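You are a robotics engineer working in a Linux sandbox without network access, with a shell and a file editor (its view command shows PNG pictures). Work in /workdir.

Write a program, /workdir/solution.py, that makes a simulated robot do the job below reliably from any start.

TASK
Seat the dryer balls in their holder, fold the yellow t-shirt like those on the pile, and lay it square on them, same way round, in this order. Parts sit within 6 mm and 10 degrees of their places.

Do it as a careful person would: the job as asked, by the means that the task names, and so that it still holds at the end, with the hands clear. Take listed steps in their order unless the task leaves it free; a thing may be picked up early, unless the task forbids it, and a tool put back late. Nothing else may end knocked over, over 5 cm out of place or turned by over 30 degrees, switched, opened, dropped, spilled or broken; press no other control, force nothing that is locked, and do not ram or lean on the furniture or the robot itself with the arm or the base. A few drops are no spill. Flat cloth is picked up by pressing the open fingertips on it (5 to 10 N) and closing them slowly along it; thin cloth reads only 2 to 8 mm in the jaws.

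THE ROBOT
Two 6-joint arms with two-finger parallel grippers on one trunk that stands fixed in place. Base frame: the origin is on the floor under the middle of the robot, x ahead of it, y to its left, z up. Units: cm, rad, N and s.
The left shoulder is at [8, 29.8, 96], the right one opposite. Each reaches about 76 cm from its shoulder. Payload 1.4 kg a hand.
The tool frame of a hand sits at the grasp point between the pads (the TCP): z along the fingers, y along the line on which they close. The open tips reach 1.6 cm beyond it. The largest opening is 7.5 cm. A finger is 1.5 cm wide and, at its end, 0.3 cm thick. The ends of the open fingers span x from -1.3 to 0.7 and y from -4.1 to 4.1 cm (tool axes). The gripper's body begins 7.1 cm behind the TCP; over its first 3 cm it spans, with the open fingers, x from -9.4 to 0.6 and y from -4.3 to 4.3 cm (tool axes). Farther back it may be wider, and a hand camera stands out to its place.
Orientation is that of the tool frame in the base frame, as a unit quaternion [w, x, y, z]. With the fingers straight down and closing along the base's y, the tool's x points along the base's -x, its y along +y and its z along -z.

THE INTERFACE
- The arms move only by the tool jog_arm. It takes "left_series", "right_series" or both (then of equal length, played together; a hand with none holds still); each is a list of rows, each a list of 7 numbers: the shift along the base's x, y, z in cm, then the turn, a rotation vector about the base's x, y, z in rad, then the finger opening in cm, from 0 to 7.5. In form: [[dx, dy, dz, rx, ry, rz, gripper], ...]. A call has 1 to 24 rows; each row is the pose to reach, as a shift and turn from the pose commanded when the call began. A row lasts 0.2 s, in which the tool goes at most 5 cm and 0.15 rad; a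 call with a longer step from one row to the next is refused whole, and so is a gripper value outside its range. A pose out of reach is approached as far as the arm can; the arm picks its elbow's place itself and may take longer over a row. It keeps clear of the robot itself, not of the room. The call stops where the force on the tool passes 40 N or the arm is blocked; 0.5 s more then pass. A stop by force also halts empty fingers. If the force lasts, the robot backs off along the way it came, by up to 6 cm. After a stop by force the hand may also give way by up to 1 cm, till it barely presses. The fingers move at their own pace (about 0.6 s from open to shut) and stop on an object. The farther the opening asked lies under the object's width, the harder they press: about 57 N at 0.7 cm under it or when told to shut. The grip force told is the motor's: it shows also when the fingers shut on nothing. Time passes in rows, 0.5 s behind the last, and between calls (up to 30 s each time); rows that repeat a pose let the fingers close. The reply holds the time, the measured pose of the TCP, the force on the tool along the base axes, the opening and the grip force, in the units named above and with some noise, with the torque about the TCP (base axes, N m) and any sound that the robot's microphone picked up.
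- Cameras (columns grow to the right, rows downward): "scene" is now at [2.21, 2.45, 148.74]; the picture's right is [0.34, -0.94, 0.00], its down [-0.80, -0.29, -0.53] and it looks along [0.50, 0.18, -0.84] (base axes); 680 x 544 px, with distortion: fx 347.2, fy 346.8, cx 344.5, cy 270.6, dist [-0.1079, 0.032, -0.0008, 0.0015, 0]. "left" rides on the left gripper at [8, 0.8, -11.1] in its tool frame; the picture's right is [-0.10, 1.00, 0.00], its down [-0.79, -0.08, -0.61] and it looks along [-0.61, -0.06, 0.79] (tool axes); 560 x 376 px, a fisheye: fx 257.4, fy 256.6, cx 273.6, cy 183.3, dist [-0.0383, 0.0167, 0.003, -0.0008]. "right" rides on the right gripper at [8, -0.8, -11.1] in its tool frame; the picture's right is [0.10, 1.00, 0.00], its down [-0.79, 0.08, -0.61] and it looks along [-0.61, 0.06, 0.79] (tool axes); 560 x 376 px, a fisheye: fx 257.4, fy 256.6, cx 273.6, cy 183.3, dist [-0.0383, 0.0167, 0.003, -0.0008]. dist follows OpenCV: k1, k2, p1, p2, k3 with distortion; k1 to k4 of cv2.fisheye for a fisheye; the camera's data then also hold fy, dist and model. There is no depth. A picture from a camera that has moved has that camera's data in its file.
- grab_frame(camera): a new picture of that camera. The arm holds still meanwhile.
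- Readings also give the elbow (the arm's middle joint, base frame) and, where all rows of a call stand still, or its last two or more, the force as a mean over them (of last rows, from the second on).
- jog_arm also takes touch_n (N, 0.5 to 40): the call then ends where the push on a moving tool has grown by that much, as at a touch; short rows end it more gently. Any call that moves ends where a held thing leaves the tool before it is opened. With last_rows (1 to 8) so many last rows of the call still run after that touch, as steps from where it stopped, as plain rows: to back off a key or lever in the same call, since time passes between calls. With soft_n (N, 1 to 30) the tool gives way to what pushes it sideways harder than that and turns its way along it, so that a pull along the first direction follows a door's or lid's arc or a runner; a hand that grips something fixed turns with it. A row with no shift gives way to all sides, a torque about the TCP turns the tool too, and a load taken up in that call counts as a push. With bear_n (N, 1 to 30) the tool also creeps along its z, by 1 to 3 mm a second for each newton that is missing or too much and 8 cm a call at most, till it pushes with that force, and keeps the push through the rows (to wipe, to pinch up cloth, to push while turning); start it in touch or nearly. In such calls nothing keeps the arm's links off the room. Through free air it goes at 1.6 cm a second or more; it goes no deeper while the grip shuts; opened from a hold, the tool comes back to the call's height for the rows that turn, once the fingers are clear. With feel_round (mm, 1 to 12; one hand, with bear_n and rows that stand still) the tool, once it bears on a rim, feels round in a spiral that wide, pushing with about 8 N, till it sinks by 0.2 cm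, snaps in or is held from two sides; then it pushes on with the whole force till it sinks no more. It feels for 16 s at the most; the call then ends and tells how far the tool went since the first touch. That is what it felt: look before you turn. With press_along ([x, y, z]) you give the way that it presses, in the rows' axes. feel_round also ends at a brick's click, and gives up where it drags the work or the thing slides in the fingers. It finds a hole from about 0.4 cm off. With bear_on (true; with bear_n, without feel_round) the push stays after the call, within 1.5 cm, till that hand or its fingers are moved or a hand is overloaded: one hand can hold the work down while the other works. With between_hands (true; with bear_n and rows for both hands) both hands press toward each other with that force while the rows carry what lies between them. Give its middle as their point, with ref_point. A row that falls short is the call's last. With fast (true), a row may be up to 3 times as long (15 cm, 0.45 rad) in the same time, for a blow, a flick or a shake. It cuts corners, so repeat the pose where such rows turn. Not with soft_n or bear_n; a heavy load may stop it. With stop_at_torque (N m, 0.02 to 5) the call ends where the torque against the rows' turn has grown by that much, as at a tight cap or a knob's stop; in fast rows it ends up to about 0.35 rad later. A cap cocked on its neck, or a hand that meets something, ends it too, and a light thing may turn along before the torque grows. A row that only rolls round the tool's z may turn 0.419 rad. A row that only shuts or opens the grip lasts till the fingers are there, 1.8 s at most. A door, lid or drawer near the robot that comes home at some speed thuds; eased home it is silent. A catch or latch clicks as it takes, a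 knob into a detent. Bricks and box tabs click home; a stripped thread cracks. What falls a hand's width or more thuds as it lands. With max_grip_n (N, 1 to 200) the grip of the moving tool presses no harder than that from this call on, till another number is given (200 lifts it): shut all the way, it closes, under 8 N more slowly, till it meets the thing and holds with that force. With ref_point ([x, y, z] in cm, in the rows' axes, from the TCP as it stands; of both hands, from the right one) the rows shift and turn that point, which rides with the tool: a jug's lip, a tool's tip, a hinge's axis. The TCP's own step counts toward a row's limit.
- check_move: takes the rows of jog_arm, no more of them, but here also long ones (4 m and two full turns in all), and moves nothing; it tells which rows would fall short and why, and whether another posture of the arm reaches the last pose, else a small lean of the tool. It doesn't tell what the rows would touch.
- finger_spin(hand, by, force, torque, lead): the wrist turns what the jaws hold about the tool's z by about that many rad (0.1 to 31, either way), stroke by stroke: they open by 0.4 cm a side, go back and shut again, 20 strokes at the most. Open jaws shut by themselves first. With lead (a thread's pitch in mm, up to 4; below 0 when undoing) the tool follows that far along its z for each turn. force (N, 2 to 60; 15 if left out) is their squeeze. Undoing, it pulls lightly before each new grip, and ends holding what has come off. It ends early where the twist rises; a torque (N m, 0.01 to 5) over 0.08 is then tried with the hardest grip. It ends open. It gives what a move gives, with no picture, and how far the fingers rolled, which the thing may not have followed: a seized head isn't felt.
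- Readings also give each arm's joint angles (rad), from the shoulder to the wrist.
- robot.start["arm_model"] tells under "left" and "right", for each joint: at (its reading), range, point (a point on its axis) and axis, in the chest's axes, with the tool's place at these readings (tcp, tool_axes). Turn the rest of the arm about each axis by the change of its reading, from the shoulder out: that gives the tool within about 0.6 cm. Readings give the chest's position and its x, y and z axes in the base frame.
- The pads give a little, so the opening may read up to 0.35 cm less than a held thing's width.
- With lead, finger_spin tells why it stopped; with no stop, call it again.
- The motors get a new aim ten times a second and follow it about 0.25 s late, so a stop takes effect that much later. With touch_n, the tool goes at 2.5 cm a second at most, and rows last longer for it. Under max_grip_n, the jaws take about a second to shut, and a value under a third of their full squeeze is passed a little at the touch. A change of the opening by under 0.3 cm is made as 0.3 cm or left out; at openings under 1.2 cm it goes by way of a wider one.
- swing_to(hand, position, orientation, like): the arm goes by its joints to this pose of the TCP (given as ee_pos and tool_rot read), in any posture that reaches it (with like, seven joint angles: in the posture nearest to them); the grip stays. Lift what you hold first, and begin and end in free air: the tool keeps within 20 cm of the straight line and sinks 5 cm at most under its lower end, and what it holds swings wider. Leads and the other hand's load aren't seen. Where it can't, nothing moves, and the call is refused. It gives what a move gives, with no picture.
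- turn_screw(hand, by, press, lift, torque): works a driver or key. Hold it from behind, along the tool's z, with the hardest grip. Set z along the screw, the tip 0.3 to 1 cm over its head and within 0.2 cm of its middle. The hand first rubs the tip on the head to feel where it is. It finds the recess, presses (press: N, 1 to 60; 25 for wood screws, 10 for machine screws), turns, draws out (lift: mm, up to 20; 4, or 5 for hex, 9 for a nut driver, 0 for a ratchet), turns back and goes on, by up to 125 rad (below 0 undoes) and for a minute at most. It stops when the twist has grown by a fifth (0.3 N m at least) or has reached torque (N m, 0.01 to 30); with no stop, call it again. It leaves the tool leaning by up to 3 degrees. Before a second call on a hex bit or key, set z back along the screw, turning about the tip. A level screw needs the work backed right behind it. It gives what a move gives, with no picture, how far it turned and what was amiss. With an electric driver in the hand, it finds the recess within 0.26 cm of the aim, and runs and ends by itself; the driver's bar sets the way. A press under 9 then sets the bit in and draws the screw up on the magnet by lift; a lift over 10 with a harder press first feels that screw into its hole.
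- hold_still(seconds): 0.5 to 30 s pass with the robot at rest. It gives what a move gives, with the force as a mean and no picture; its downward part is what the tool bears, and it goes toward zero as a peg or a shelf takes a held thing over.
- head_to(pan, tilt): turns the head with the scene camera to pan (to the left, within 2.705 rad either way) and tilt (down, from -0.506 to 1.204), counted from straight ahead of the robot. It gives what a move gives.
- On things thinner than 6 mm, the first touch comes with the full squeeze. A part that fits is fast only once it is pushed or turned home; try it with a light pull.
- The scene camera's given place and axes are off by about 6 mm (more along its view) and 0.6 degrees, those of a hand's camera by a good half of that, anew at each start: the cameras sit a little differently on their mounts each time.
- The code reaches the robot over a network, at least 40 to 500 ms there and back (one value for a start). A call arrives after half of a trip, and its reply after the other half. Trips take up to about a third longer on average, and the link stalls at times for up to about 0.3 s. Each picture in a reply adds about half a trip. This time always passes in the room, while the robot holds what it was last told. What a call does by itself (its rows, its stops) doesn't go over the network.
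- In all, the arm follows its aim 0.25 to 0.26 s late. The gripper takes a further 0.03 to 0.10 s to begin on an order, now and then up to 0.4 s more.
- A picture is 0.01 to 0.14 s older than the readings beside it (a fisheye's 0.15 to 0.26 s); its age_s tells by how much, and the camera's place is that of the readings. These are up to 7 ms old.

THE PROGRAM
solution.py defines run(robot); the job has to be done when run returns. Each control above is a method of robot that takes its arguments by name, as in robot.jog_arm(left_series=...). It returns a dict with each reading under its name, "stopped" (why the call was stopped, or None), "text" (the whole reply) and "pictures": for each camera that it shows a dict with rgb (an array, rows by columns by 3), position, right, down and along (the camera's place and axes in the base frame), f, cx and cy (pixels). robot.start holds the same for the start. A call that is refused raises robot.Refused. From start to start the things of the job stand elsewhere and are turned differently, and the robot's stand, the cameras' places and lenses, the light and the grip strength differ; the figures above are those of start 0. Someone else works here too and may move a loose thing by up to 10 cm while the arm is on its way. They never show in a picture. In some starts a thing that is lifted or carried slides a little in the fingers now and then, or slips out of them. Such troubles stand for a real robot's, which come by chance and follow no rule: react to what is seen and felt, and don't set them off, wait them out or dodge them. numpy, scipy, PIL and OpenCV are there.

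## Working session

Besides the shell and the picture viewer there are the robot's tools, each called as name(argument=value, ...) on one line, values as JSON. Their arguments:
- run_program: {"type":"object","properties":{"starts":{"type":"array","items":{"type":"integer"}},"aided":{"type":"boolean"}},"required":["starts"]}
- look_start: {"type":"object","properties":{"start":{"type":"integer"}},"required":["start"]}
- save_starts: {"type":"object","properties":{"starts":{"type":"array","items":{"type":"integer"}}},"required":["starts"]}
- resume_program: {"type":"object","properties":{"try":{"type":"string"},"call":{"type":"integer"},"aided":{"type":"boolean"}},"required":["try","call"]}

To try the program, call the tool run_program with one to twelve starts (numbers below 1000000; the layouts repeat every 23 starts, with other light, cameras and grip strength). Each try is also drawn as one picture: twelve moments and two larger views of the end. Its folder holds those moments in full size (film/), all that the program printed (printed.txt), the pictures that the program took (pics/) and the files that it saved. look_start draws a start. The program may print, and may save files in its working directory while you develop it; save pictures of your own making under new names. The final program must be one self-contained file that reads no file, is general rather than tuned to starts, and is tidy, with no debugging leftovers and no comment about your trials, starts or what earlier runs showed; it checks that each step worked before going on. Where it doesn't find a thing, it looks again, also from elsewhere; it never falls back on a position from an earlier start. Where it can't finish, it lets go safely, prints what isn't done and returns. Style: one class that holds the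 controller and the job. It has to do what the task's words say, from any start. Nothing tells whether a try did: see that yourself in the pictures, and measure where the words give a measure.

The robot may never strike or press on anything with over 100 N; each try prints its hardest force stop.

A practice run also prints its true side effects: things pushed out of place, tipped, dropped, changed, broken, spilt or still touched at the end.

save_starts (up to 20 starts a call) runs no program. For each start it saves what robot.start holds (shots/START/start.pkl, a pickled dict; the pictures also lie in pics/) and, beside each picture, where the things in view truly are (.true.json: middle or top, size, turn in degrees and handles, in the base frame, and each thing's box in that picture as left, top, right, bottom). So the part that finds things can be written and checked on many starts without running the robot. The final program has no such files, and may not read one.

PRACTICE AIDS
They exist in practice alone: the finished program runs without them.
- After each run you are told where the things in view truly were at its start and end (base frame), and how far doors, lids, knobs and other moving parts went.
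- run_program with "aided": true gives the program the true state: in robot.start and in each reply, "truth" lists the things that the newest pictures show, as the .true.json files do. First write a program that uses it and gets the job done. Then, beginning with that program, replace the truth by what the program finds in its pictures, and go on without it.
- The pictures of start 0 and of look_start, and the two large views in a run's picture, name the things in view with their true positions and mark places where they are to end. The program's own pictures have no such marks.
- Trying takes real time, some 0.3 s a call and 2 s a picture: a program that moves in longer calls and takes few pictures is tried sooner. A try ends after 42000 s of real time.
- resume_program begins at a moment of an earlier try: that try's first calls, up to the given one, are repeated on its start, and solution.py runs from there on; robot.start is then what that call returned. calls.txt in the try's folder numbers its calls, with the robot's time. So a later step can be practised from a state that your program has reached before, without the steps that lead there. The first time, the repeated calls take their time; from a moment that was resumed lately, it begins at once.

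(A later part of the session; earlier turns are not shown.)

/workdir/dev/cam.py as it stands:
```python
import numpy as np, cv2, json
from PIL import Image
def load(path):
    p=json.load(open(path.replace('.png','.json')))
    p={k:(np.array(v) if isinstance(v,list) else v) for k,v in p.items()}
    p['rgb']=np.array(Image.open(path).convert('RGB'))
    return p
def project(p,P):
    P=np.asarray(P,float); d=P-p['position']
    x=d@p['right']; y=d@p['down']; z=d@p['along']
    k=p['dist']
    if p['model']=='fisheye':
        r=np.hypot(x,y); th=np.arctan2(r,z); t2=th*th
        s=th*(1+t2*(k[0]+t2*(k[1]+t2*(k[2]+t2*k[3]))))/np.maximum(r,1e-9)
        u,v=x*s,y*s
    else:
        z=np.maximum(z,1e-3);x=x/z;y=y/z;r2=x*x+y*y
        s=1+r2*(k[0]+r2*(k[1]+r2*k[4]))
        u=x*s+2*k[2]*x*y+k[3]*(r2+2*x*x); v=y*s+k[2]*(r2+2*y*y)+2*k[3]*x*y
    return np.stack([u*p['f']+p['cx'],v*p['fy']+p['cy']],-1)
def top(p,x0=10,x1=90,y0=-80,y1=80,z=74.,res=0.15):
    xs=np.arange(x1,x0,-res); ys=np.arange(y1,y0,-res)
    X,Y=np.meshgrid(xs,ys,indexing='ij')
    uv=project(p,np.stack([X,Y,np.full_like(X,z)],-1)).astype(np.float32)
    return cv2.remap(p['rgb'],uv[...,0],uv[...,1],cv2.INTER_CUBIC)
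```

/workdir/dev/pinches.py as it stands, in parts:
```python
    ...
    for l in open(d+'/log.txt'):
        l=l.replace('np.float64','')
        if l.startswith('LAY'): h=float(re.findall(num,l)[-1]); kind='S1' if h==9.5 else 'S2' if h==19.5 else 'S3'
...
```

run_program(starts=[299,300,302,303,304,306,310,312,314,316,318,319], aided=true)

```text
start 299: the program ran to its end; ended at 342 s after 176 calls; force stops 0; side effects: none; picture: runs/041_start299/film.png
truly, at the start (base frame, cm): ball holder middle [43.7, 38.6, 75.0], turned -175.0 degrees; dryer ball middle [56.1, 23.4, 76.3], turned 77.0 degrees; dryer ball middle [56.7, 31.7, 76.3], turned 122.0 degrees; dryer ball middle [39.9, -7.6, 76.3], turned 85.0 degrees; yellow t-shirt middle [54.4, -0.3, 76.4], its own corners (two of the hem, then the upper outer ends) [[53.0, 2.1, 74.2], [49.4, 7.1, 74.3], [51.6, 7.7, 74.4], [59.3, -5.5, 74.1]], the middle of its top edge [56.6, 11.5, 74.2], 26% lying open; folded red t-shirt middle [59.0, -22.0, 77.0], turned -113.0 degrees; folded teal t-shirt middle [58.9, -22.9, 75.0], turned -116.0 degrees
truly, at the end (base frame, cm): ball holder middle [43.7, 38.6, 75.0], turned -175.0 degrees; dryer ball middle [43.9, 38.4, 76.9], turned 144.0 degrees; dryer ball middle [42.7, 44.8, 77.1], turned -153.0 degrees; dryer ball middle [44.0, 32.0, 76.9], turned 83.0 degrees; yellow t-shirt middle [60.1, -21.1, 79.3], its own corners (two of the hem, then the upper outer ends) [[73.1, -20.4, 76.5], [61.1, -31.3, 79.2], [58.6, -27.0, 78.5], [61.7, -19.3, 78.6]], the middle of its top edge [64.8, -20.6, 80.8], 31% lying open
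Done.

start 300: the program ran to its end; ended at 462 s after 223 calls; force stops 2, the hardest at 42 N; side effects: none; picture: runs/041_start300/film.png
truly, at the start (base frame, cm): ball holder middle [52.7, 18.2, 75.0], turned -144.0 degrees; dryer ball middle [51.1, -11.4, 76.3], turned -2.0 degrees; dryer ball middle [35.4, -5.5, 76.3], turned -89.0 degrees; dryer ball middle [41.3, -13.4, 76.3], turned -111.0 degrees; yellow t-shirt middle [52.0, -30.7, 76.4], its own corners (two of the hem, then the upper outer ends) [[49.7, -29.1, 74.2], [44.4, -26.0, 74.3], [46.2, -24.6, 74.4], [58.6, -33.5, 74.1]], the middle of its top edge [49.2, -19.0, 74.2], 26% lying open
truly, at the end (base frame, cm): ball holder middle [52.7, 18.2, 75.0], turned -144.0 degrees; dryer ball middle [49.3, 23.1, 77.0], turned 57.0 degrees; dryer ball middle [56.2, 13.2, 77.0], turned -65.0 degrees; dryer ball middle [52.5, 18.4, 76.9], turned -77.0 degrees; yellow t-shirt middle [48.6, -64.5, 77.4], its own corners (two of the hem, then the upper outer ends) [[50.7, -55.1, 77.3], [62.2, -62.6, 74.9], [52.8, -86.2, 75.2], [50.3, -55.7, 77.9]], the middle of its top edge [58.1, -64.9, 79.2], 43% lying open
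Done.

start 302: the program ran to its end; ended at 380 s after 208 calls; force stops 0; side effects: none; picture: runs/041_start302/film.png
truly, at the start (base frame, cm): ball holder middle [53.6, 25.4, 75.0], turned -124.0 degrees; dryer ball middle [59.9, 0.9, 76.3], turned -140.0 degrees; dryer ball middle [50.2, 3.8, 76.3], turned 8.0 degrees; dryer ball middle [45.0, -27.5, 76.3], turned 131.0 degrees; yellow t-shirt middle [52.9, -17.7, 76.4], its own corners (two of the hem, then the upper outer ends) [[51.9, -15.1, 74.2], [49.2, -9.5, 74.3], [51.4, -9.3, 74.4], [56.9, -23.6, 74.1]], the middle of its top edge [57.1, -6.4, 74.2], 26% lying open
truly, at the end (base frame, cm): ball holder middle [53.6, 25.4, 75.0], turned -124.0 degrees; dryer ball middle [53.9, 25.1, 77.0], turned -90.0 degrees; dryer ball middle [58.6, 21.6, 77.0], turned 26.0 degrees; dryer ball middle [48.8, 28.9, 77.0], turned -165.0 degrees; yellow t-shirt middle [48.6, -52.4, 79.2], its own corners (two of the hem, then the upper outer ends) [[56.6, -47.1, 79.6], [55.8, -60.9, 78.2], [51.8, -62.8, 79.2], [46.2, -44.6, 78.0]], the middle of its top edge [57.6, -53.1, 78.9], 28% lying open
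Done.

start 303: the program ran to its end; ended at 331 s after 155 calls; force stops 0; side effects: none; picture: runs/041_start303/film.png
truly, at the start (base frame, cm): ball holder middle [47.6, 15.2, 75.0], turned 102.0 degrees; dryer ball middle [42.4, 30.0, 76.3], turned -83.0 degrees; dryer ball middle [28.1, -3.8, 76.3], turned 72.0 degrees; dryer ball middle [45.6, -28.6, 76.3], turned 142.0 degrees; yellow t-shirt middle [42.8, -9.7, 76.4], its own corners (two of the hem, then the upper outer ends) [[41.2, -7.5, 74.2], [37.0, -2.9, 74.3], [39.2, -2.0, 74.4], [48.3, -14.3, 74.1]], the middle of its top edge [43.8, 2.3, 74.2], 26% lying open
truly, at the end (base frame, cm): ball holder middle [47.6, 15.2, 75.0], turned 102.0 degrees; dryer ball middle [54.2, 16.7, 77.0], turned -96.0 degrees; dryer ball middle [47.1, 14.9, 77.0], turned 102.0 degrees; dryer ball middle [41.7, 14.1, 77.0], turned -139.0 degrees; yellow t-shirt middle [39.9, -14.9, 74.7], its own corners (two of the hem, then the upper outer ends) [[58.1, -2.1, 75.1], [58.4, -23.5, 74.9], [31.6, -35.6, 74.5], [30.0, -8.5, 77.3]], the middle of its top edge [22.5, -14.1, 74.4], 76% lying open
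Not done: fold the t-shirt, lay it on the pile; a side of the t-shirt does not fold in.

start 304: the program ran to its end; ended at 367 s after 203 calls; force stops 0; side effects: none; picture: runs/041_start304/film.png
truly, at the start (base frame, cm): ball holder middle [57.2, 24.7, 75.0], turned 96.0 degrees; dryer ball middle [46.7, 12.0, 76.3], turned -124.0 degrees; dryer ball middle [53.5, 2.8, 76.3], turned -140.0 degrees; dryer ball middle [36.4, -16.6, 76.3], turned 177.0 degrees; yellow t-shirt middle [56.3, -19.5, 76.4], its own corners (two of the hem, then the upper outer ends) [[54.3, -17.6, 74.2], [49.4, -13.8, 74.3], [51.4, -12.6, 74.4], [62.5, -23.2, 74.1]], the middle of its top edge [55.2, -7.6, 74.2], 26% lying open
truly, at the end (base frame, cm): ball holder middle [57.2, 24.7, 75.0], turned 96.0 degrees; dryer ball middle [63.6, 25.3, 77.0], turned -102.0 degrees; dryer ball middle [57.2, 24.7, 77.0], turned -113.0 degrees; dryer ball middle [50.9, 24.0, 76.9], turned -133.0 degrees; yellow t-shirt middle [58.4, -39.1, 79.6], its own corners (two of the hem, then the upper outer ends) [[64.7, -44.2, 79.0], [57.8, -49.9, 75.2], [54.0, -45.7, 80.6], [63.1, -37.1, 79.5]], the middle of its top edge [64.5, -43.7, 79.2], 27% lying open
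Done.

start 306: the program ran to its end; ended at 399 s after 184 calls; force stops 0; side effects: none; picture: runs/041_start306/film.png
truly, at the start (base frame, cm): ball holder middle [38.6, 32.9, 75.0], turned -94.0 degrees; dryer ball middle [36.4, 8.0, 76.3], turned 66.0 degrees; dryer ball middle [26.4, -9.2, 76.3], turned 34.0 degrees; dryer ball middle [39.4, -36.5, 76.3], turned 66.0 degrees; yellow t-shirt middle [44.9, -20.0, 76.4], its own corners (two of the hem, then the upper outer ends) [[43.3, -17.8, 74.2], [39.2, -13.1, 74.3], [41.4, -12.4, 74.4], [50.3, -24.8, 74.1]], the middle of its top edge [46.1, -8.1, 74.2], 27% lying open
truly, at the end (base frame, cm): ball holder middle [38.6, 32.9, 75.0], turned -94.0 degrees; dryer ball middle [45.1, 32.2, 76.9], turned 105.0 degrees; dryer ball middle [39.0, 32.8, 76.9], turned 100.0 degrees; dryer ball middle [32.5, 33.3, 76.9], turned -178.0 degrees; yellow t-shirt middle [40.9, -1.1, 74.9], its own corners (two of the hem, then the upper outer ends) [[54.3, 1.0, 76.0], [59.5, -4.8, 76.5], [34.3, -12.9, 75.0], [30.4, 3.2, 75.5]], the middle of its top edge [24.1, -2.2, 74.2], 61% lying open; folded red t-shirt middle [44.1, -52.0, 77.0], turned -86.0 degrees; folded teal t-shirt middle [44.8, -52.6, 75.0], turned -89.0 degrees
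Not done: fold the t-shirt, lay it on the pile; a side of the t-shirt does not fold in.

start 310: the program ran to its end; ended at 464 s after 258 calls; force stops 0; side effects: none; picture: runs/041_start310/film.png
truly, at the start (base frame, cm): ball holder middle [46.2, 25.7, 75.0], turned 48.0 degrees; dryer ball middle [30.3, 7.5, 76.3], turned 116.0 degrees; dryer ball middle [29.5, -3.2, 76.3], turned -178.0 degrees; dryer ball middle [25.2, -26.8, 76.3], turned 162.0 degrees; yellow t-shirt middle [41.0, -22.5, 76.4], its own corners (two of the hem, then the upper outer ends) [[39.3, -20.3, 74.2], [35.1, -15.7, 74.3], [37.2, -14.9, 74.4], [46.5, -27.1, 74.1]], the middle of its top edge [41.8, -10.5, 74.2], 26% lying open; folded red t-shirt middle [38.0, -48.9, 77.0], turned -97.0 degrees; folded teal t-shirt middle [38.4, -49.6, 75.0], turned -100.0 degrees
truly, at the end (base frame, cm): ball holder middle [46.2, 25.7, 75.0], turned 48.0 degrees; dryer ball middle [51.1, 20.9, 76.9], turned 147.0 degrees; dryer ball middle [45.9, 26.1, 77.0], turned -128.0 degrees; dryer ball middle [41.8, 29.7, 77.0], turned -106.0 degrees; yellow t-shirt middle [37.3, -47.5, 78.7], its own corners (two of the hem, then the upper outer ends) [[44.4, -43.2, 79.2], [40.5, -53.1, 79.7], [37.9, -55.6, 79.2], [37.0, -30.1, 74.8]], the middle of its top edge [43.9, -48.3, 79.8], 34% lying open; folded red t-shirt middle [36.6, -50.8, 77.0], turned -92.0 degrees; folded teal t-shirt middle [38.0, -50.1, 75.0], turned -98.0 degrees
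Done.

start 312: the program ran to its end; ended at 433 s after 205 calls; force stops 0; side effects: none; picture: runs/041_start312/film.png
truly, at the start (base frame, cm): ball holder middle [44.6, 28.8, 75.0], turned 76.0 degrees; dryer ball middle [51.5, 11.7, 76.3], turned -100.0 degrees; dryer ball middle [38.1, 8.1, 76.3], turned 146.0 degrees; dryer ball middle [45.3, -23.7, 76.3], turned 152.0 degrees; yellow t-shirt middle [54.1, -10.9, 76.4], its own corners (two of the hem, then the upper outer ends) [[52.5, -8.6, 74.2], [48.6, -3.9, 74.3], [50.7, -3.1, 74.4], [59.3, -15.8, 74.1]], the middle of its top edge [55.6, 1.0, 74.2], 26% lying open
truly, at the end (base frame, cm): ball holder middle [44.6, 28.8, 75.0], turned 76.0 degrees; dryer ball middle [44.8, 28.7, 76.9], turned -80.0 degrees; dryer ball middle [51.2, 27.1, 77.0], turned 177.0 degrees; dryer ball middle [38.8, 30.2, 77.0], turned -126.0 degrees; yellow t-shirt middle [53.3, -41.4, 79.7], its own corners (two of the hem, then the upper outer ends) [[61.9, -39.9, 79.3], [60.3, -44.8, 78.8], [49.7, -43.9, 79.9], [49.4, -40.6, 79.4]], the middle of its top edge [62.2, -41.5, 80.8], 26% lying open
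Done.

start 314: the program ran to its end; ended at 421 s after 236 calls; force stops 0; side effects: none; picture: runs/041_start314/film.png
truly, at the start (base frame, cm): ball holder middle [58.8, 23.4, 75.0], turned -92.0 degrees; dryer ball middle [37.5, -12.7, 76.3], turned -100.0 degrees; dryer ball middle [39.5, 27.3, 76.3], turned 62.0 degrees; dryer ball middle [42.8, -35.6, 76.3], turned 58.0 degrees; yellow t-shirt middle [56.5, -11.6, 76.4], its own corners (two of the hem, then the upper outer ends) [[54.1, -10.1, 74.2], [48.7, -7.1, 74.3], [50.4, -5.6, 74.4], [63.2, -14.2, 74.1]], the middle of its top edge [53.4, 0.0, 74.2], 26% lying open
truly, at the end (base frame, cm): ball holder middle [58.9, 23.4, 75.0], turned -92.0 degrees; dryer ball middle [58.6, 23.8, 77.0], turned -62.0 degrees; dryer ball middle [64.8, 23.1, 77.0], turned 72.0 degrees; dryer ball middle [52.1, 23.8, 77.0], turned 141.0 degrees; yellow t-shirt middle [56.6, -54.5, 78.7], its own corners (two of the hem, then the upper outer ends) [[60.5, -46.8, 78.9], [64.6, -57.5, 78.8], [58.3, -51.5, 78.8], [57.4, -57.2, 79.6]], the middle of its top edge [65.6, -50.6, 78.2], 30% lying open
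Done.

start 316: the program ran to its end; ended at 346 s after 158 calls; force stops 0; side effects: none; picture: runs/041_start316/film.png
truly, at the start (base frame, cm): ball holder middle [57.8, 27.0, 75.0], turned 88.0 degrees; dryer ball middle [38.3, -1.8, 76.3], turned -165.0 degrees; dryer ball middle [33.6, -12.8, 76.3], turned 135.0 degrees; dryer ball middle [35.8, -39.4, 76.3], turned -76.0 degrees; yellow t-shirt middle [51.7, -12.7, 76.4], its own corners (two of the hem, then the upper outer ends) [[50.1, -10.4, 74.2], [46.3, -5.5, 74.3], [48.5, -4.8, 74.4], [56.8, -17.7, 74.1]], the middle of its top edge [53.4, -0.8, 74.2], 26% lying open
truly, at the end (base frame, cm): ball holder middle [58.2, 27.3, 75.0], turned 86.0 degrees; dryer ball middle [64.7, 26.7, 77.0], turned -121.0 degrees; dryer ball middle [58.0, 27.8, 77.0], turned -169.0 degrees; dryer ball middle [51.6, 28.0, 77.0], turned 23.0 degrees; yellow t-shirt middle [58.6, 8.6, 75.1], its own corners (two of the hem, then the upper outer ends) [[75.5, 17.8, 74.2], [70.0, -7.7, 75.5], [56.3, 4.6, 75.0], [46.0, 18.8, 75.9]], the middle of its top edge [47.8, 8.9, 74.2], 55% lying open; folded red t-shirt middle [40.1, -59.0, 77.0], turned -88.0 degrees; folded teal t-shirt middle [40.8, -59.6, 75.0], turned -91.0 degrees
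Not done: fold the t-shirt, lay it on the pile; the t-shirt does not fold in half.

start 318: the program ran to its end; ended at 246 s after 135 calls; force stops 0; side effects: none; picture: runs/041_start318/film.png
truly, at the start (base frame, cm): ball holder middle [53.1, 37.9, 75.0], turned -44.0 degrees; dryer ball middle [56.9, 14.8, 76.3], turned -16.0 degrees; dryer ball middle [46.4, 11.8, 76.3], turned 180.0 degrees; dryer ball middle [41.2, -18.0, 76.3], turned 148.0 degrees; yellow t-shirt middle [53.9, -6.5, 76.4], its own corners (two of the hem, then the upper outer ends) [[52.3, -4.2, 74.2], [48.3, 0.5, 74.3], [50.5, 1.2, 74.4], [59.2, -11.4, 74.1]], the middle of its top edge [55.3, 5.4, 74.2], 26% lying open
truly, at the end (base frame, cm): ball holder middle [53.1, 37.9, 75.0], turned -44.0 degrees; dryer ball middle [53.1, 37.7, 76.9], turned 10.0 degrees; dryer ball middle [57.4, 42.6, 77.0], turned -134.0 degrees; dryer ball middle [49.0, 33.1, 77.0], turned -138.0 degrees; yellow t-shirt middle [44.7, -1.5, 74.6], its own corners (two of the hem, then the upper outer ends) [[64.0, 11.5, 74.2], [60.9, -9.1, 74.6], [36.7, -13.1, 75.2], [34.1, 9.8, 76.1]], the middle of its top edge [30.4, -3.3, 71.3], 69% lying open; folded red t-shirt middle [55.3, -37.8, 77.0], turned -75.0 degrees
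Not done: fold the t-shirt, lay it on the pile; a side of the t-shirt does not fold in.

start 319: the program ran to its end; ended at 239 s after 135 calls; force stops 0; side effects: none; picture: runs/041_start319/film.png
truly, at the start (base frame, cm): ball holder middle [45.6, 30.6, 75.0], turned 63.0 degrees; dryer ball middle [45.1, 18.1, 76.3], turned -165.0 degrees; dryer ball middle [31.0, 13.7, 76.3], turned 11.0 degrees; dryer ball middle [29.2, -25.7, 76.3], turned 148.0 degrees; yellow t-shirt middle [45.7, -12.6, 76.4], its own corners (two of the hem, then the upper outer ends) [[44.3, -10.2, 74.2], [40.6, -5.2, 74.3], [42.8, -4.6, 74.4], [50.7, -17.8, 74.1]], the middle of its top edge [47.9, -0.8, 74.2], 26% lying open
truly, at the end (base frame, cm): ball holder middle [45.6, 30.6, 75.0], turned 63.0 degrees; dryer ball middle [46.0, 30.4, 76.9], turned -148.0 degrees; dryer ball middle [51.5, 27.9, 76.9], turned 42.0 degrees; dryer ball middle [40.3, 33.4, 76.9], turned -114.0 degrees; yellow t-shirt middle [42.2, -0.6, 74.7], its own corners (two of the hem, then the upper outer ends) [[63.1, 11.4, 74.2], [54.8, -9.3, 75.8], [32.0, -8.7, 77.1], [31.0, 11.1, 74.8]], the middle of its top edge [26.0, -1.9, 74.2], 69% lying open; folded red t-shirt middle [47.8, -55.1, 77.0], turned -63.0 degrees
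Not done: fold the t-shirt, lay it on the pile; a side of the t-shirt does not fold in.
```

```bash
cd /workdir; S=135 D=62 python3 dev/stage.py 14 041_start299:1.. 041_start300:1.. 041_start302:1.. 041_start303:1.. 041_start304:1.. 041_start306:1.. 041_start310:1.. 041_start312:1.. 041_start314:1.. 041_start316:1.. 041_start318:1.. 041_start319:1..
```

```text
(no output)
```

View /tmp/a.png

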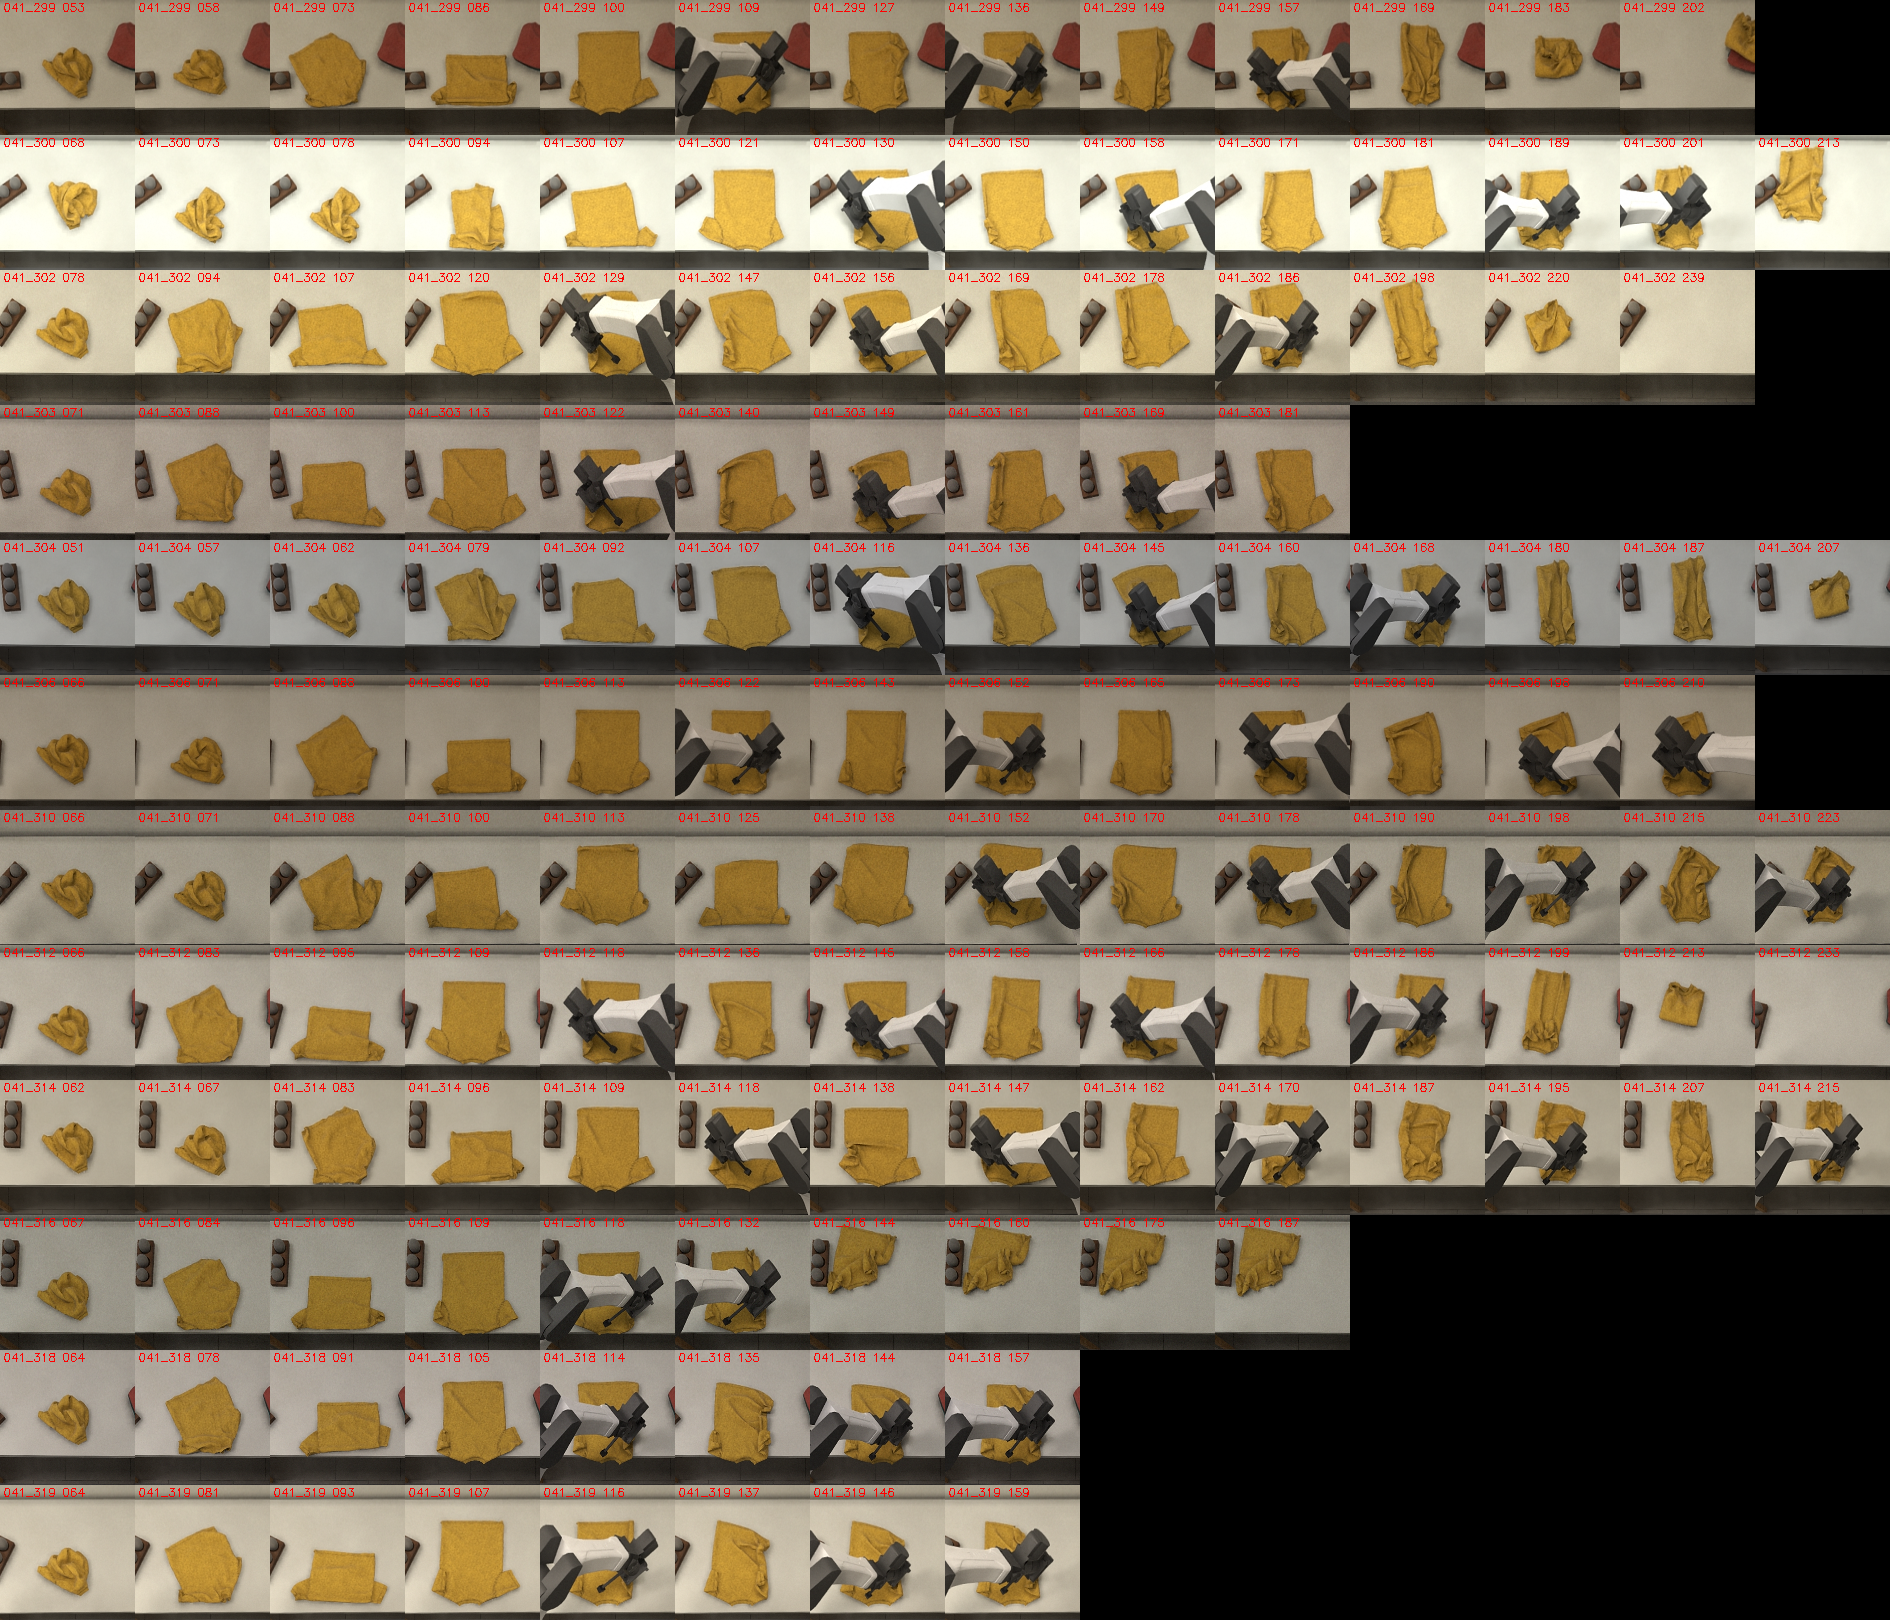

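```bash
cd /workdir; for s in 299 312 316 319; do sed 's/np.float64//g; s/array//g; s/  */ /g' runs/041_start$s/log.txt | sed -n '/^SIDE/,$p' | grep -v -E '^ axis' | cut -c1-175 | head -42; echo; done
```

```text
SIDE right right 1.64 12.58 5.22 r 62.39
SIDE right left 27.12 20.31 -0.97 r 55.57
 stance [(7, 36, 50), (-46, 28, 28)] gap 3.41 cost 88.65
 stance [(-54, 20, 20)] gap 99 cost 16.0
 shift left [1.2 0.8] + [-0.8 -2.3] n 213 cost 0.38
 touch left [ 40. -14.5 75.2] target [ 39.8 -14.2 74. ] goal [ 39.3 -17. ] [0.1, 0.1, 6.4]
 closed left 179.6 [ 39.6 -17.1 75.3] [2.5, -1.9, 5.6] 0.35
 drawn True 181.6 [(([39.2, -5.6, 78.7]), 0.35, [1.2, -1.9, 0.4])]
LOOK 181.6 1941 area 386 [([47.0, 6.1, 74.6], [[66.2, 20.2, 74.2], [66.9, -8.1, 75.3], [38.4, -5.1, 77.3], [36.2, 20.9, 75.8]], [30.4, 5.4, 73.0])]
 shift right [0.7 1.2] + [0. 0.] n 71 cost 0.8
 touch right [65.1 -5.4 75.6] target [64.7 -5.8 74.5] goal [38.5 -4.1] [-5.6, -2.5, 1.7]
 STOPPED 190.6 None [('right hand out of reach, approached as far as the arm can', 'row 7 (row 7: the arm would meet the other arm; short by 0.7 cm and 0.0 rad)')] [([59.6, -6
 STOPPED 191.5 None [('right hand out of reach, approached as far as the arm can', 'row 1 (row 1: the arm would meet the other arm; short by 4.4 cm and 0.0 rad)')] [([59.6, -6
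 closed right 191.5 [59.6 -6. 76.6] [0.3, 0.5, 0.3] 3.28
 shift right [0.7 1.2] + [0. 0.] n 79 cost 0.8
 touch right [65.1 -5.6 75.6] target [64.7 -5.8 74.5] goal [37.7 -3.3] [-3.5, -2.1, 2.4]
 STOPPED 198.4 None [('right hand out of reach, approached as far as the arm can', 'row 6 (row 6: the arm would meet the other arm; short by 0.4 cm and 0.0 rad)')] [([60. , -6
 STOPPED 199.3 None [('right hand out of reach, approached as far as the arm can', 'row 1 (row 1: the arm would meet the other arm; short by 3.8 cm and 0.0 rad)')] [([60. , -6
 closed right 199.3 [60. -6. 76.4] [1.5, 0.6, -0.6] 3.2
LOOK 211.5 2461 area 896 [([47.7, 5.9, 74.6], [[66.4, 20.1, 74.2], [61.7, -2.1, 76.6], [37.9, -5.0, 76.0], [36.3, 19.5, 75.8]], [31.4, 3.3, 74.0])]
 edges [(2, 13.6, 10.2), (6, 13.7, 12.3), (10, 13.7, 13.3), (18, 13.4, 10.4), (26, 16.1, 12.1), (31, 16.5, 12.9)]
SIDE right right 4.82 10.15 7.16 r 60.4
SIDE right left 26.42 10.72 6.7 r 48.53
 stance [(25, 36, 39), (-45, 43, 43)] gap 4.11 cost 70.33
 stance [(-47, 10, 10)] gap 99 cost 4.0
 shift left [1.2 0.8] + [-0.1 -1.8] n 96 cost 0.2
 touch left [40.7 -4.9 75. ] target [40.4 -4.6 73.7] goal [40.5 -6.7] [-0.7, 1.3, 5.9]
 closed left 221.8 [40.5 -6.6 75. ] [-0.5, 1.9, 6.0] 0.43
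 drawn True 223.9 [(([40.4, -4.9, 78.3]), 0.43, [0.9, -0.7, -0.6])]
LOOK 223.9 2682 area 256 [([47.5, 5.7, 74.6], [[66.4, 20.2, 74.2], [61.7, -2.1, 76.6], [39.2, -4.7, 75.8], [36.1, 19.3, 75.8]], [31.2, 3.2, 73.9])]
 shift right [0.7 1.2] + [ 1.1 -1.3] n 108 cost 0.39
 touch right [62.1 -3.1 75.8] target [61.5 -3.4 74.5] goal [62.8 -4.6] [-0.9, -0.6, 2.0]
 closed right 233.5 [63.2 -4.5 75.8] [-1.3, -0.4, 5.3] 0.43
 drawn True 235.2 [(([63.5, -2.1, 76. ]), 0.39, [-1.9, -2.1, 0.5]), (([40.8, -6.1, 76.6]), 0.43, [-0.2, 0.3, 0.4])]
 fold edge 12.62 [7.4, 11.9, 5.3, 3.3, 0.0, 0.0, 12.5, 13.1, 10.3]
 drawn True 236.9 [(([40.9, -1.6, 76.4]), 0.43, [1.6, -1.7, -0.3])]
LOOK 249.0 3202 area 833 [([48.3, 6.8, 74.6], [[66.9, 20.7, 74.2], [62.7, -0.8, 75.7], [37.9, -1.9, 75.4], [36.5, 19.1, 75.8]], [31.7, 4.7, 76.0])]
 edges [(2, 14.2, 9.0), (6, 14.1, 11.3), (10, 13.7, 11.1), (18, 13.0, 8.8), (26, 15.9, 9.1), (31, 16.1, 9.7)]
 body [66.8 6.3] 186.12 misfit 0.2 38.25
SIDE left left 1.36 12.13 5.58 r 59.38
SIDE left right 27.01 16.69 1.93 r 59.47
 stance [(-11, 28, 37), (52, 43, 43)] gap 4.75 cost 62.78

SIDE left left 1.53 12.77 5.06 r 59.59
SIDE left right 27.77 19.95 -0.68 r 56.88
 stance [(-19, 36, 42), (51, 28, 28)] gap 4.82 cost 59.68
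 stance [(58, 20, 20)] gap 99 cost 28.69
 shift right [ 1.9 -1.1] + [-0.2 0.2] n 184 cost 0.16
 touch right [38.3 17.5 74.8] target [38.1 17.1 74. ] goal [38.2 17.8] [-2.9, -3.7, 3.0]
 closed right 201.7 [38.6 18.2 74.8] [-0.9, -1.6, 4.2] 0.28
 drawn True 203.9 [(([38. , 6.9, 78.7]), 0.28, [0.7, 1.4, 0.0])]
LOOK 203.9 1938 area 303 [([45.1, -2.9, 74.7], [[64.7, 9.8, 76.1], [64.3, -17.1, 74.2], [34.3, -14.8, 76.3], [37.8, 7.6, 78.5]], [28.1, -1.7, 74.2])]
 shift left [ 1.9 -0.9] + [0. 0.] n 144 cost 0.8
 touch left [64.5 9. 75.5] target [64.1 9.3 74.5] goal [36.8 6.9] [0.4, -0.2, 2.9]
 STOPPED 214.0 None [('left hand out of reach, approached as far as the arm can', 'row 10 (row 10: the arm would meet the other arm; short by 1.2 cm and 0.0 rad)')] [([56.3, 8
 STOPPED 215.1 None [('left hand out of reach, approached as far as the arm can', 'row 1 (row 1: the arm would meet the other arm; short by 3.8 cm and 0.0 rad)')] [([56.3, 8.9
 closed left 215.1 [56.3 8.9 75.9] [0.8, 0.1, 0.4] 3.04
 shift left [ 1.9 -0.9] + [0. 0.] n 138 cost 0.8
 touch left [64.6 8.9 75.6] target [64.1 9.3 74.5] goal [36.2 6.5] [0.0, 0.5, 1.8]
 STOPPED 223.6 None [('left hand out of reach, approached as far as the arm can', 'row 9 (row 9: the arm would meet the other arm; short by 0.7 cm and 0.0 rad)')] [([56.6, 8.8
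 STOPPED 224.7 None [('left hand out of reach, approached as far as the arm can', 'row 1 (row 1: the arm would meet the other arm; short by 4.2 cm and 0.0 rad)')] [([56.6, 8.7
 closed left 224.7 [56.6 8.7 76.2] [0.8, 0.1, -0.7] 3.2
LOOK 237.6 2579 area 895 [([46.3, -1.8, 74.7], [[63.9, 13.5, 74.2], [65.4, -15.5, 74.7], [35.2, -12.9, 76.3], [37.0, 7.5, 76.7]], [30.4, 0.8, 74.2])]
 edges [(2, 16.2, 12.5), (6, 15.7, 12.4), (10, 14.9, 12.7), (18, 11.1, 13.0), (26, 11.6, 14.8), (31, 12.6, 15.0)]
SIDE left left 2.39 14.75 3.48 r 58.19
SIDE left right 26.86 10.37 6.98 r 49.38
 stance [(-18, 28, 43), (50, 43, 43)] gap 2.64 cost 72.12
 stance [(51, 10, 10)] gap 99 cost 4.0
 shift right [ 1.9 -1.1] + [-0.5 0.7] n 115 cost 0.28
 touch right [38.8 7.6 74.8] target [38.7 7.5 73.7] goal [38.4 8.4] [-1.0, 1.0, 5.6]
 closed right 250.3 [38.7 8.2 74.8] [1.4, 1.2, 5.7] 0.52
 drawn True 252.5 [(([38.3, 6.8, 78.3]), 0.5, [1.6, 3.0, -1.6])]
LOOK 252.5 2836 area 384 [([46.0, -1.6, 75.1], [[63.7, 13.5, 74.2], [65.3, -15.5, 74.7], [34.8, -12.3, 76.3], [36.8, 5.8, 79.2]], [30.2, 1.6, 74.2])]
 shift left [ 1.9 -0.9] + [0.5 0.6] n 144 cost 0.23
 touch left [63.4 11.1 75.3] target [63.3 11.3 74.2] goal [63.9 11.7] [-2.1, 1.5, 2.2]
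 closed left 263.6 [64.4 11.2 75.2] [-0.5, -0.4, 4.9] 0.2
 drawn True 266.0 [(([63.9, 0.6, 76.2]), 0.2, [-4.5, 2.5, 1.6]), (([38.4, 8.1, 76.5]), 0.5, [-0.1, -0.9, 0.2])]
 fold edge 6.96 [8.5, 9.4, 9.9, 6.2, 3.1, 0.0, 0.0, 12.5, 10.4]
 drawn True 267.7 [(([38.4, 8.2, 76.5]), 0.5, [0.0, -0.1, -0.8])]
LOOK 281.0 3448 area 834 [([46.8, -1.3, 74.6], [[65.3, 1.3, 74.9], [65.9, -15.0, 74.6], [35.6, -11.6, 76.3], [36.6, 7.8, 77.1]], [30.1, 1.9, 74.2])]
 edges [(2, 10.0, 11.6), (6, 10.3, 11.4), (10, 10.5, 11.5), (18, 11.5, 11.2), (26, 12.8, 13.4), (31, 13.1, 13.8)]
SIDE left left 0.39 8.61 8.4 r 62.03
SIDE left right 26.5 11.38 6.17 r 50.41
 stance [(-23, 36, 42), (50, 36, 36)] gap 3.78 cost 79.8
 stance [(52, 10, 10)] gap 99 cost 4.0

SIDE right right 1.36 12.77 5.06 r 58.58
SIDE right left 29.91 18.0 0.88 r 56.06
 stance [(17, 28, 37), (-56, 28, 28)] gap 3.3 cost 42.15
 stance [(-61, 20, 20)] gap 99 cost 18.45
 shift left [-0.2 -0.2] + [ 0.6 -1.4] n 112 cost 0.16
 touch left [ 33.6 -19.2 75.1] target [ 33.4 -19. 74. ] goal [ 34.3 -20.9] [0.1, -1.8, 4.3]
 closed left 205.7 [ 34.5 -21. 75.3] [1.5, -2.5, 5.3] 0.62
 drawn True 207.7 [(([ 34. , -11.7, 78.4]), 0.59, [2.0, -2.1, -1.3])]
LOOK 207.7 2099 area 276 [([43.4, 0.5, 74.6], [[62.5, 14.3, 74.2], [63.4, -14.1, 74.9], [34.6, -11.2, 76.5], [33.2, 15.0, 76.2]], [26.5, -0.5, 74.1])]
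 shift right [ 0.7 -0.2] + [0.5 0.7] n 93 cost 0.29
 touch right [ 63.3 -12.8 74.6] target [ 62.7 -13. 73.4] goal [ 63.6 -12.3] [-2.5, -1.2, 2.6]
 STOPPED 219.8 None [('right hand out of reach, approached as far as the arm can', 'row 8 (row 8: the arm would meet the other arm; short by 0.3 cm and 0.0 rad)')] [([ 63.6, -
 closed right 219.8 [ 63.6 -12.2 74.6] [-2.0, -1.3, 3.9] 2.24
 drawn True 222.1 [(([63.9, -4.9, 75.1]), 0.25, [2.8, 0.2, 2.3]), (([34.2, -7.4, 76.5]), 0.59, [1.0, -1.1, 0.0])]
 fold edge 4.76 [7.5, 8.2, 8.5, 5.4, 0.0, 0.0, 0.1, 9.6, 9.3]
 drawn True 223.6 [(([34.2, -7.4, 76.5]), 0.59, [0.7, -0.5, 0.3])]
 STOPPED 225.7 None [('left hand out of reach, approached as far as the arm can', 'row 6 (row 6: the arm would meet the other arm; short by 2.5 cm and 0.0 rad)')] [([33.9, -6.
 STOPPED 226.8 None [('left hand out of reach, approached as far as the arm can', 'row 1 (row 1: the arm would meet the other arm; short by 2.7 cm and 0.0 rad)')] [([33.9, -6.
LOOK 233.9 2582 area 266 [([44.3, 1.7, 74.6], [[63.0, 15.0, 74.2], [64.0, -4.9, 75.8], [34.5, -7.2, 75.4], [33.5, 14.6, 76.2]], [27.3, -1.1, 74.2])]
 edges [(2, 0.0, 0.0), (6, 0.0, 0.0), (10, 0.0, 0.0), (18, 0.0, 0.0), (26, 17.9, 9.7), (31, 18.2, 9.8)]
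 body [35.9 3.6] 218.64 misfit 0.81 37.12
SIDE left left -5.19 11.78 5.85 r 30.06
SIDE left right -4.51 11.56 6.03 r 52.42
 NO STANCE [([32.4, 15.8, 74. ]), ([34.5, 13.2, 79. ])]
LOOK 233.9 2585 area 266 [([44.3, 1.7, 74.6], [[63.0, 15.0, 74.2], [64.0, -4.9, 75.8], [34.5, -7.2, 75.4], [33.5, 14.6, 76.2]], [27.3, -1.1, 74.2])]
 edges [(2, 9.8, 5.0), (6, 7.7, 5.4), (10, 3.5, 10.6), (18, 0.0, 0.0), (26, 0.0, 0.0), (31, 0.0, 0.0)]
 stance [(-28, 0, 0), (82, 43, 43)] gap 3.25 cost 77.74
SLIDE {'left': ([26.2, 3.7]), 'right': ([31.5, -6.6])} [21.3 10.8]
 slid {'left': ([0.5, 0.2, 0. ]), 'right': ([-0.4, -1. , 0. ])} [[-4.3, 0.5, 3.6], [-4.0, -1.5, 4.2]]
 slid {'left': ([0.1, 0. , 0. ]), 'right': ([-0.4, -0.7, 0. ])} [[-1.2, 0.4, 3.4], [2.0, 2.8, 2.5]]
 slid {'left': ([-0.1, 0. , 0. ]), 'right': ([-0.2, 0.1, 0. ])} [[-3.5, 1.1, 3.7], [0.9, 1.8, 2.5]]
LOOK 259.8 2981 area 615 [([58.9, 8.8, 75.1], [[75.9, 17.1, 74.2], [69.6, -8.1, 75.5], [56.4, 4.6, 75.0], [46.9, 20.8, 76.7]], [48.1, 9.3, 74.2])]
 packet [57.6 8.1] -16.0 L 33.12 W 25.91 fill 0.72
HALF left 33.26 pull 13.69 28.96 -7.03
HALF right 33.26 pull 13.69 28.56 3.37
 stance [(-100, 28, 32), (50, 28, 40)] gap 3.98 cost 62.72
 shift left [-0.2 -0.2] + [0.1 2.4] n 131 cost 0.56
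 touch left [50.1 22.9 76.7] target [49.3 22.4 74.2] goal [49.2 21.8] [1.1, 4.4, 12.9]
 shift right [ 0.7 -0.2] + [-2.1 -2.4] n 95 cost 0.37
 touch right [46.2 12.8 77.1] target [46.1 12.8 74.2] goal [44.8 11.4] [-8.4, -13.3, 9.2]
 closed left 272.8 [47.7 21. 75.3] [0.4, 0.1, -0.6] 0.25
 closed right 272.8 [44.8 11.2 74.9] [-1.6, -1.6, 0.9] 0.0

SIDE right right 1.43 12.79 5.05 r 58.45
SIDE right left 28.87 20.55 -1.16 r 57.23
 stance [(17, 28, 34), (-53, 20, 20)] gap 3.61 cost 35.36
 stance [(-60, 28, 28)] gap 99 cost 31.36
 shift left [ 0.1 -0.3] + [0. 0.1] n 149 cost 0.14
 touch left [ 34.5 -20.3 74.8] target [ 34.3 -20.1 74.2] goal [ 34.6 -20.6] [-1.1, 0.0, 1.6]
 closed left 168.2 [ 35.2 -21.1 74.7] [-0.4, 0.6, 4.0] 0.28
 drawn True 170.2 [(([34.8, -9. , 78.3]), 0.28, [1.3, -0.2, -0.3])]
LOOK 170.2 1609 area 313 [([43.1, -0.4, 74.7], [[62.2, 13.2, 74.6], [62.8, -10.9, 75.7], [34.6, -9.5, 77.8], [31.2, 12.2, 74.8]], [26.0, -0.7, 74.2])]
 shift right [ 0. -1.] + [0. 0.] n 142 cost 0.8
 touch right [ 62.3 -13.5 74.5] target [ 61.8 -13.6 73.4] goal [ 33.6 -10.9] [-2.2, -0.4, 2.9]
 STOPPED 180.4 None [('right hand out of reach, approached as far as the arm can', 'row 11 (row 11: the arm would meet the other arm; short by 0.7 cm and 0.0 rad)')] [([ 52.8,
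 STOPPED 181.2 None [('right hand out of reach, approached as far as the arm can', 'row 1 (row 1: the arm would meet the other arm; short by 3.6 cm and 0.0 rad)')] [([ 52.8, -
 closed right 181.2 [ 52.8 -13.1 75.1] [0.5, 0.6, -0.3] 3.28
 shift right [ 0. -1.] + [0. 0.] n 129 cost 0.8
 touch right [ 61.9 -13.6 74.3] target [ 61.8 -13.6 73.4] goal [32.8 -9.9] [-3.1, -1.0, 3.2]
 STOPPED 189.3 None [('right hand out of reach, approached as far as the arm can', 'row 10 (row 10: the arm would meet the other arm; short by 0.4 cm and 0.0 rad)')] [([ 53.4,
 STOPPED 190.1 None [('right hand out of reach, approached as far as the arm can', 'row 1 (row 1: the arm would meet the other arm; short by 3.8 cm and 0.0 rad)')] [([ 53.2, -
 closed right 190.1 [ 53.2 -12.6 75. ] [1.1, 0.3, 0.4] 3.2
LOOK 201.6 2245 area 862 [([42.2, -0.4, 74.7], [[63.6, 10.5, 74.2], [51.4, -13.2, 75.6], [33.4, -9.5, 76.9], [31.2, 12.2, 74.7]], [25.9, -0.6, 74.2])]
 edges [(2, 12.0, 0.6), (6, 12.5, 8.7), (10, 12.8, 12.4), (18, 13.7, 10.9), (26, 15.3, 11.7), (31, 17.0, 12.2)]
SIDE right right 9.86 11.16 6.35 r 51.14
SIDE right left 26.48 10.5 6.88 r 50.33
 stance [(22, 10, 16), (-51, 43, 43)] gap 4.13 cost 22.49
 stance [(-52, 10, 10)] gap 99 cost 4.0
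 shift left [ 0.1 -0.3] + [-0.7 -0.8] n 105 cost 0.3
 touch left [ 37.1 -10.4 74.8] target [ 36.9 -10.1 73.7] goal [ 36.4 -11.2] [0.4, -1.5, 6.4]
 closed left 210.7 [ 36.7 -11.1 74.8] [0.6, 0.4, 7.0] 0.24
 drawn True 212.7 [(([36.5, -9.5, 78.4]), 0.24, [-0.5, 1.0, 0.4])]
LOOK 212.7 2470 area 280 [([42.0, -0.7, 75.1], [[63.4, 10.6, 74.2], [51.4, -13.3, 75.6], [32.1, -7.6, 78.2], [31.2, 11.6, 74.8]], [25.9, -1.4, 74.2])]
 shift right [ 0. -1.] + [-0.3 -0.8] n 149 cost 0.4
 touch right [ 53.6 -11.8 74.5] target [ 53.4 -11.8 73.7] goal [55.4 -9.3] [-4.5, -1.3, 2.9]
 closed right 221.8 [55.6 -9.3 74.5] [-1.4, -1.2, 5.4] 0.24
 drawn True 223.4 [(([55.7, -4.8, 75.1]), 0.24, [-3.0, -1.6, 1.2]), (([ 36.3, -10.9, 76.3]), 0.24, [-1.1, 1.7, 0.5])]
 fold edge 7.39 [1.5, 3.1, 8.2, 7.7, 4.3, 0.0, 0.0, 12.6, 12.9]
 drawn True 224.3 [(([ 36.4, -10.8, 76.4]), 0.24, [1.0, -0.2, -0.2])]
 STOPPED 227.0 None [('left hand out of reach, approached as far as the arm can', 'row 1 (row 1: the arm would meet the other arm; short by 2.2 cm and 0.0 rad)')] [([ 36.4, -1
LOOK 233.2 2949 area 245 [([42.2, -0.6, 74.7], [[63.1, 11.4, 74.2], [54.8, -9.3, 75.8], [32.0, -8.7, 77.1], [31.0, 11.1, 74.8]], [26.0, -1.9, 74.2])]
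 edges [(2, 0.0, 0.0), (6, 0.0, 0.0), (10, 0.0, 0.0), (18, 0.0, 0.0), (26, 0.0, 12.1), (31, 15.8, 12.8)]
SIDE right right 28.87 11.15 6.36 r 34.51
SIDE right left 28.87 11.15 6.36 r 49.38
 NO STANCE [([ 34.2, -11.9, 74. ]), ([34.1, -9.1, 79. ])]
```

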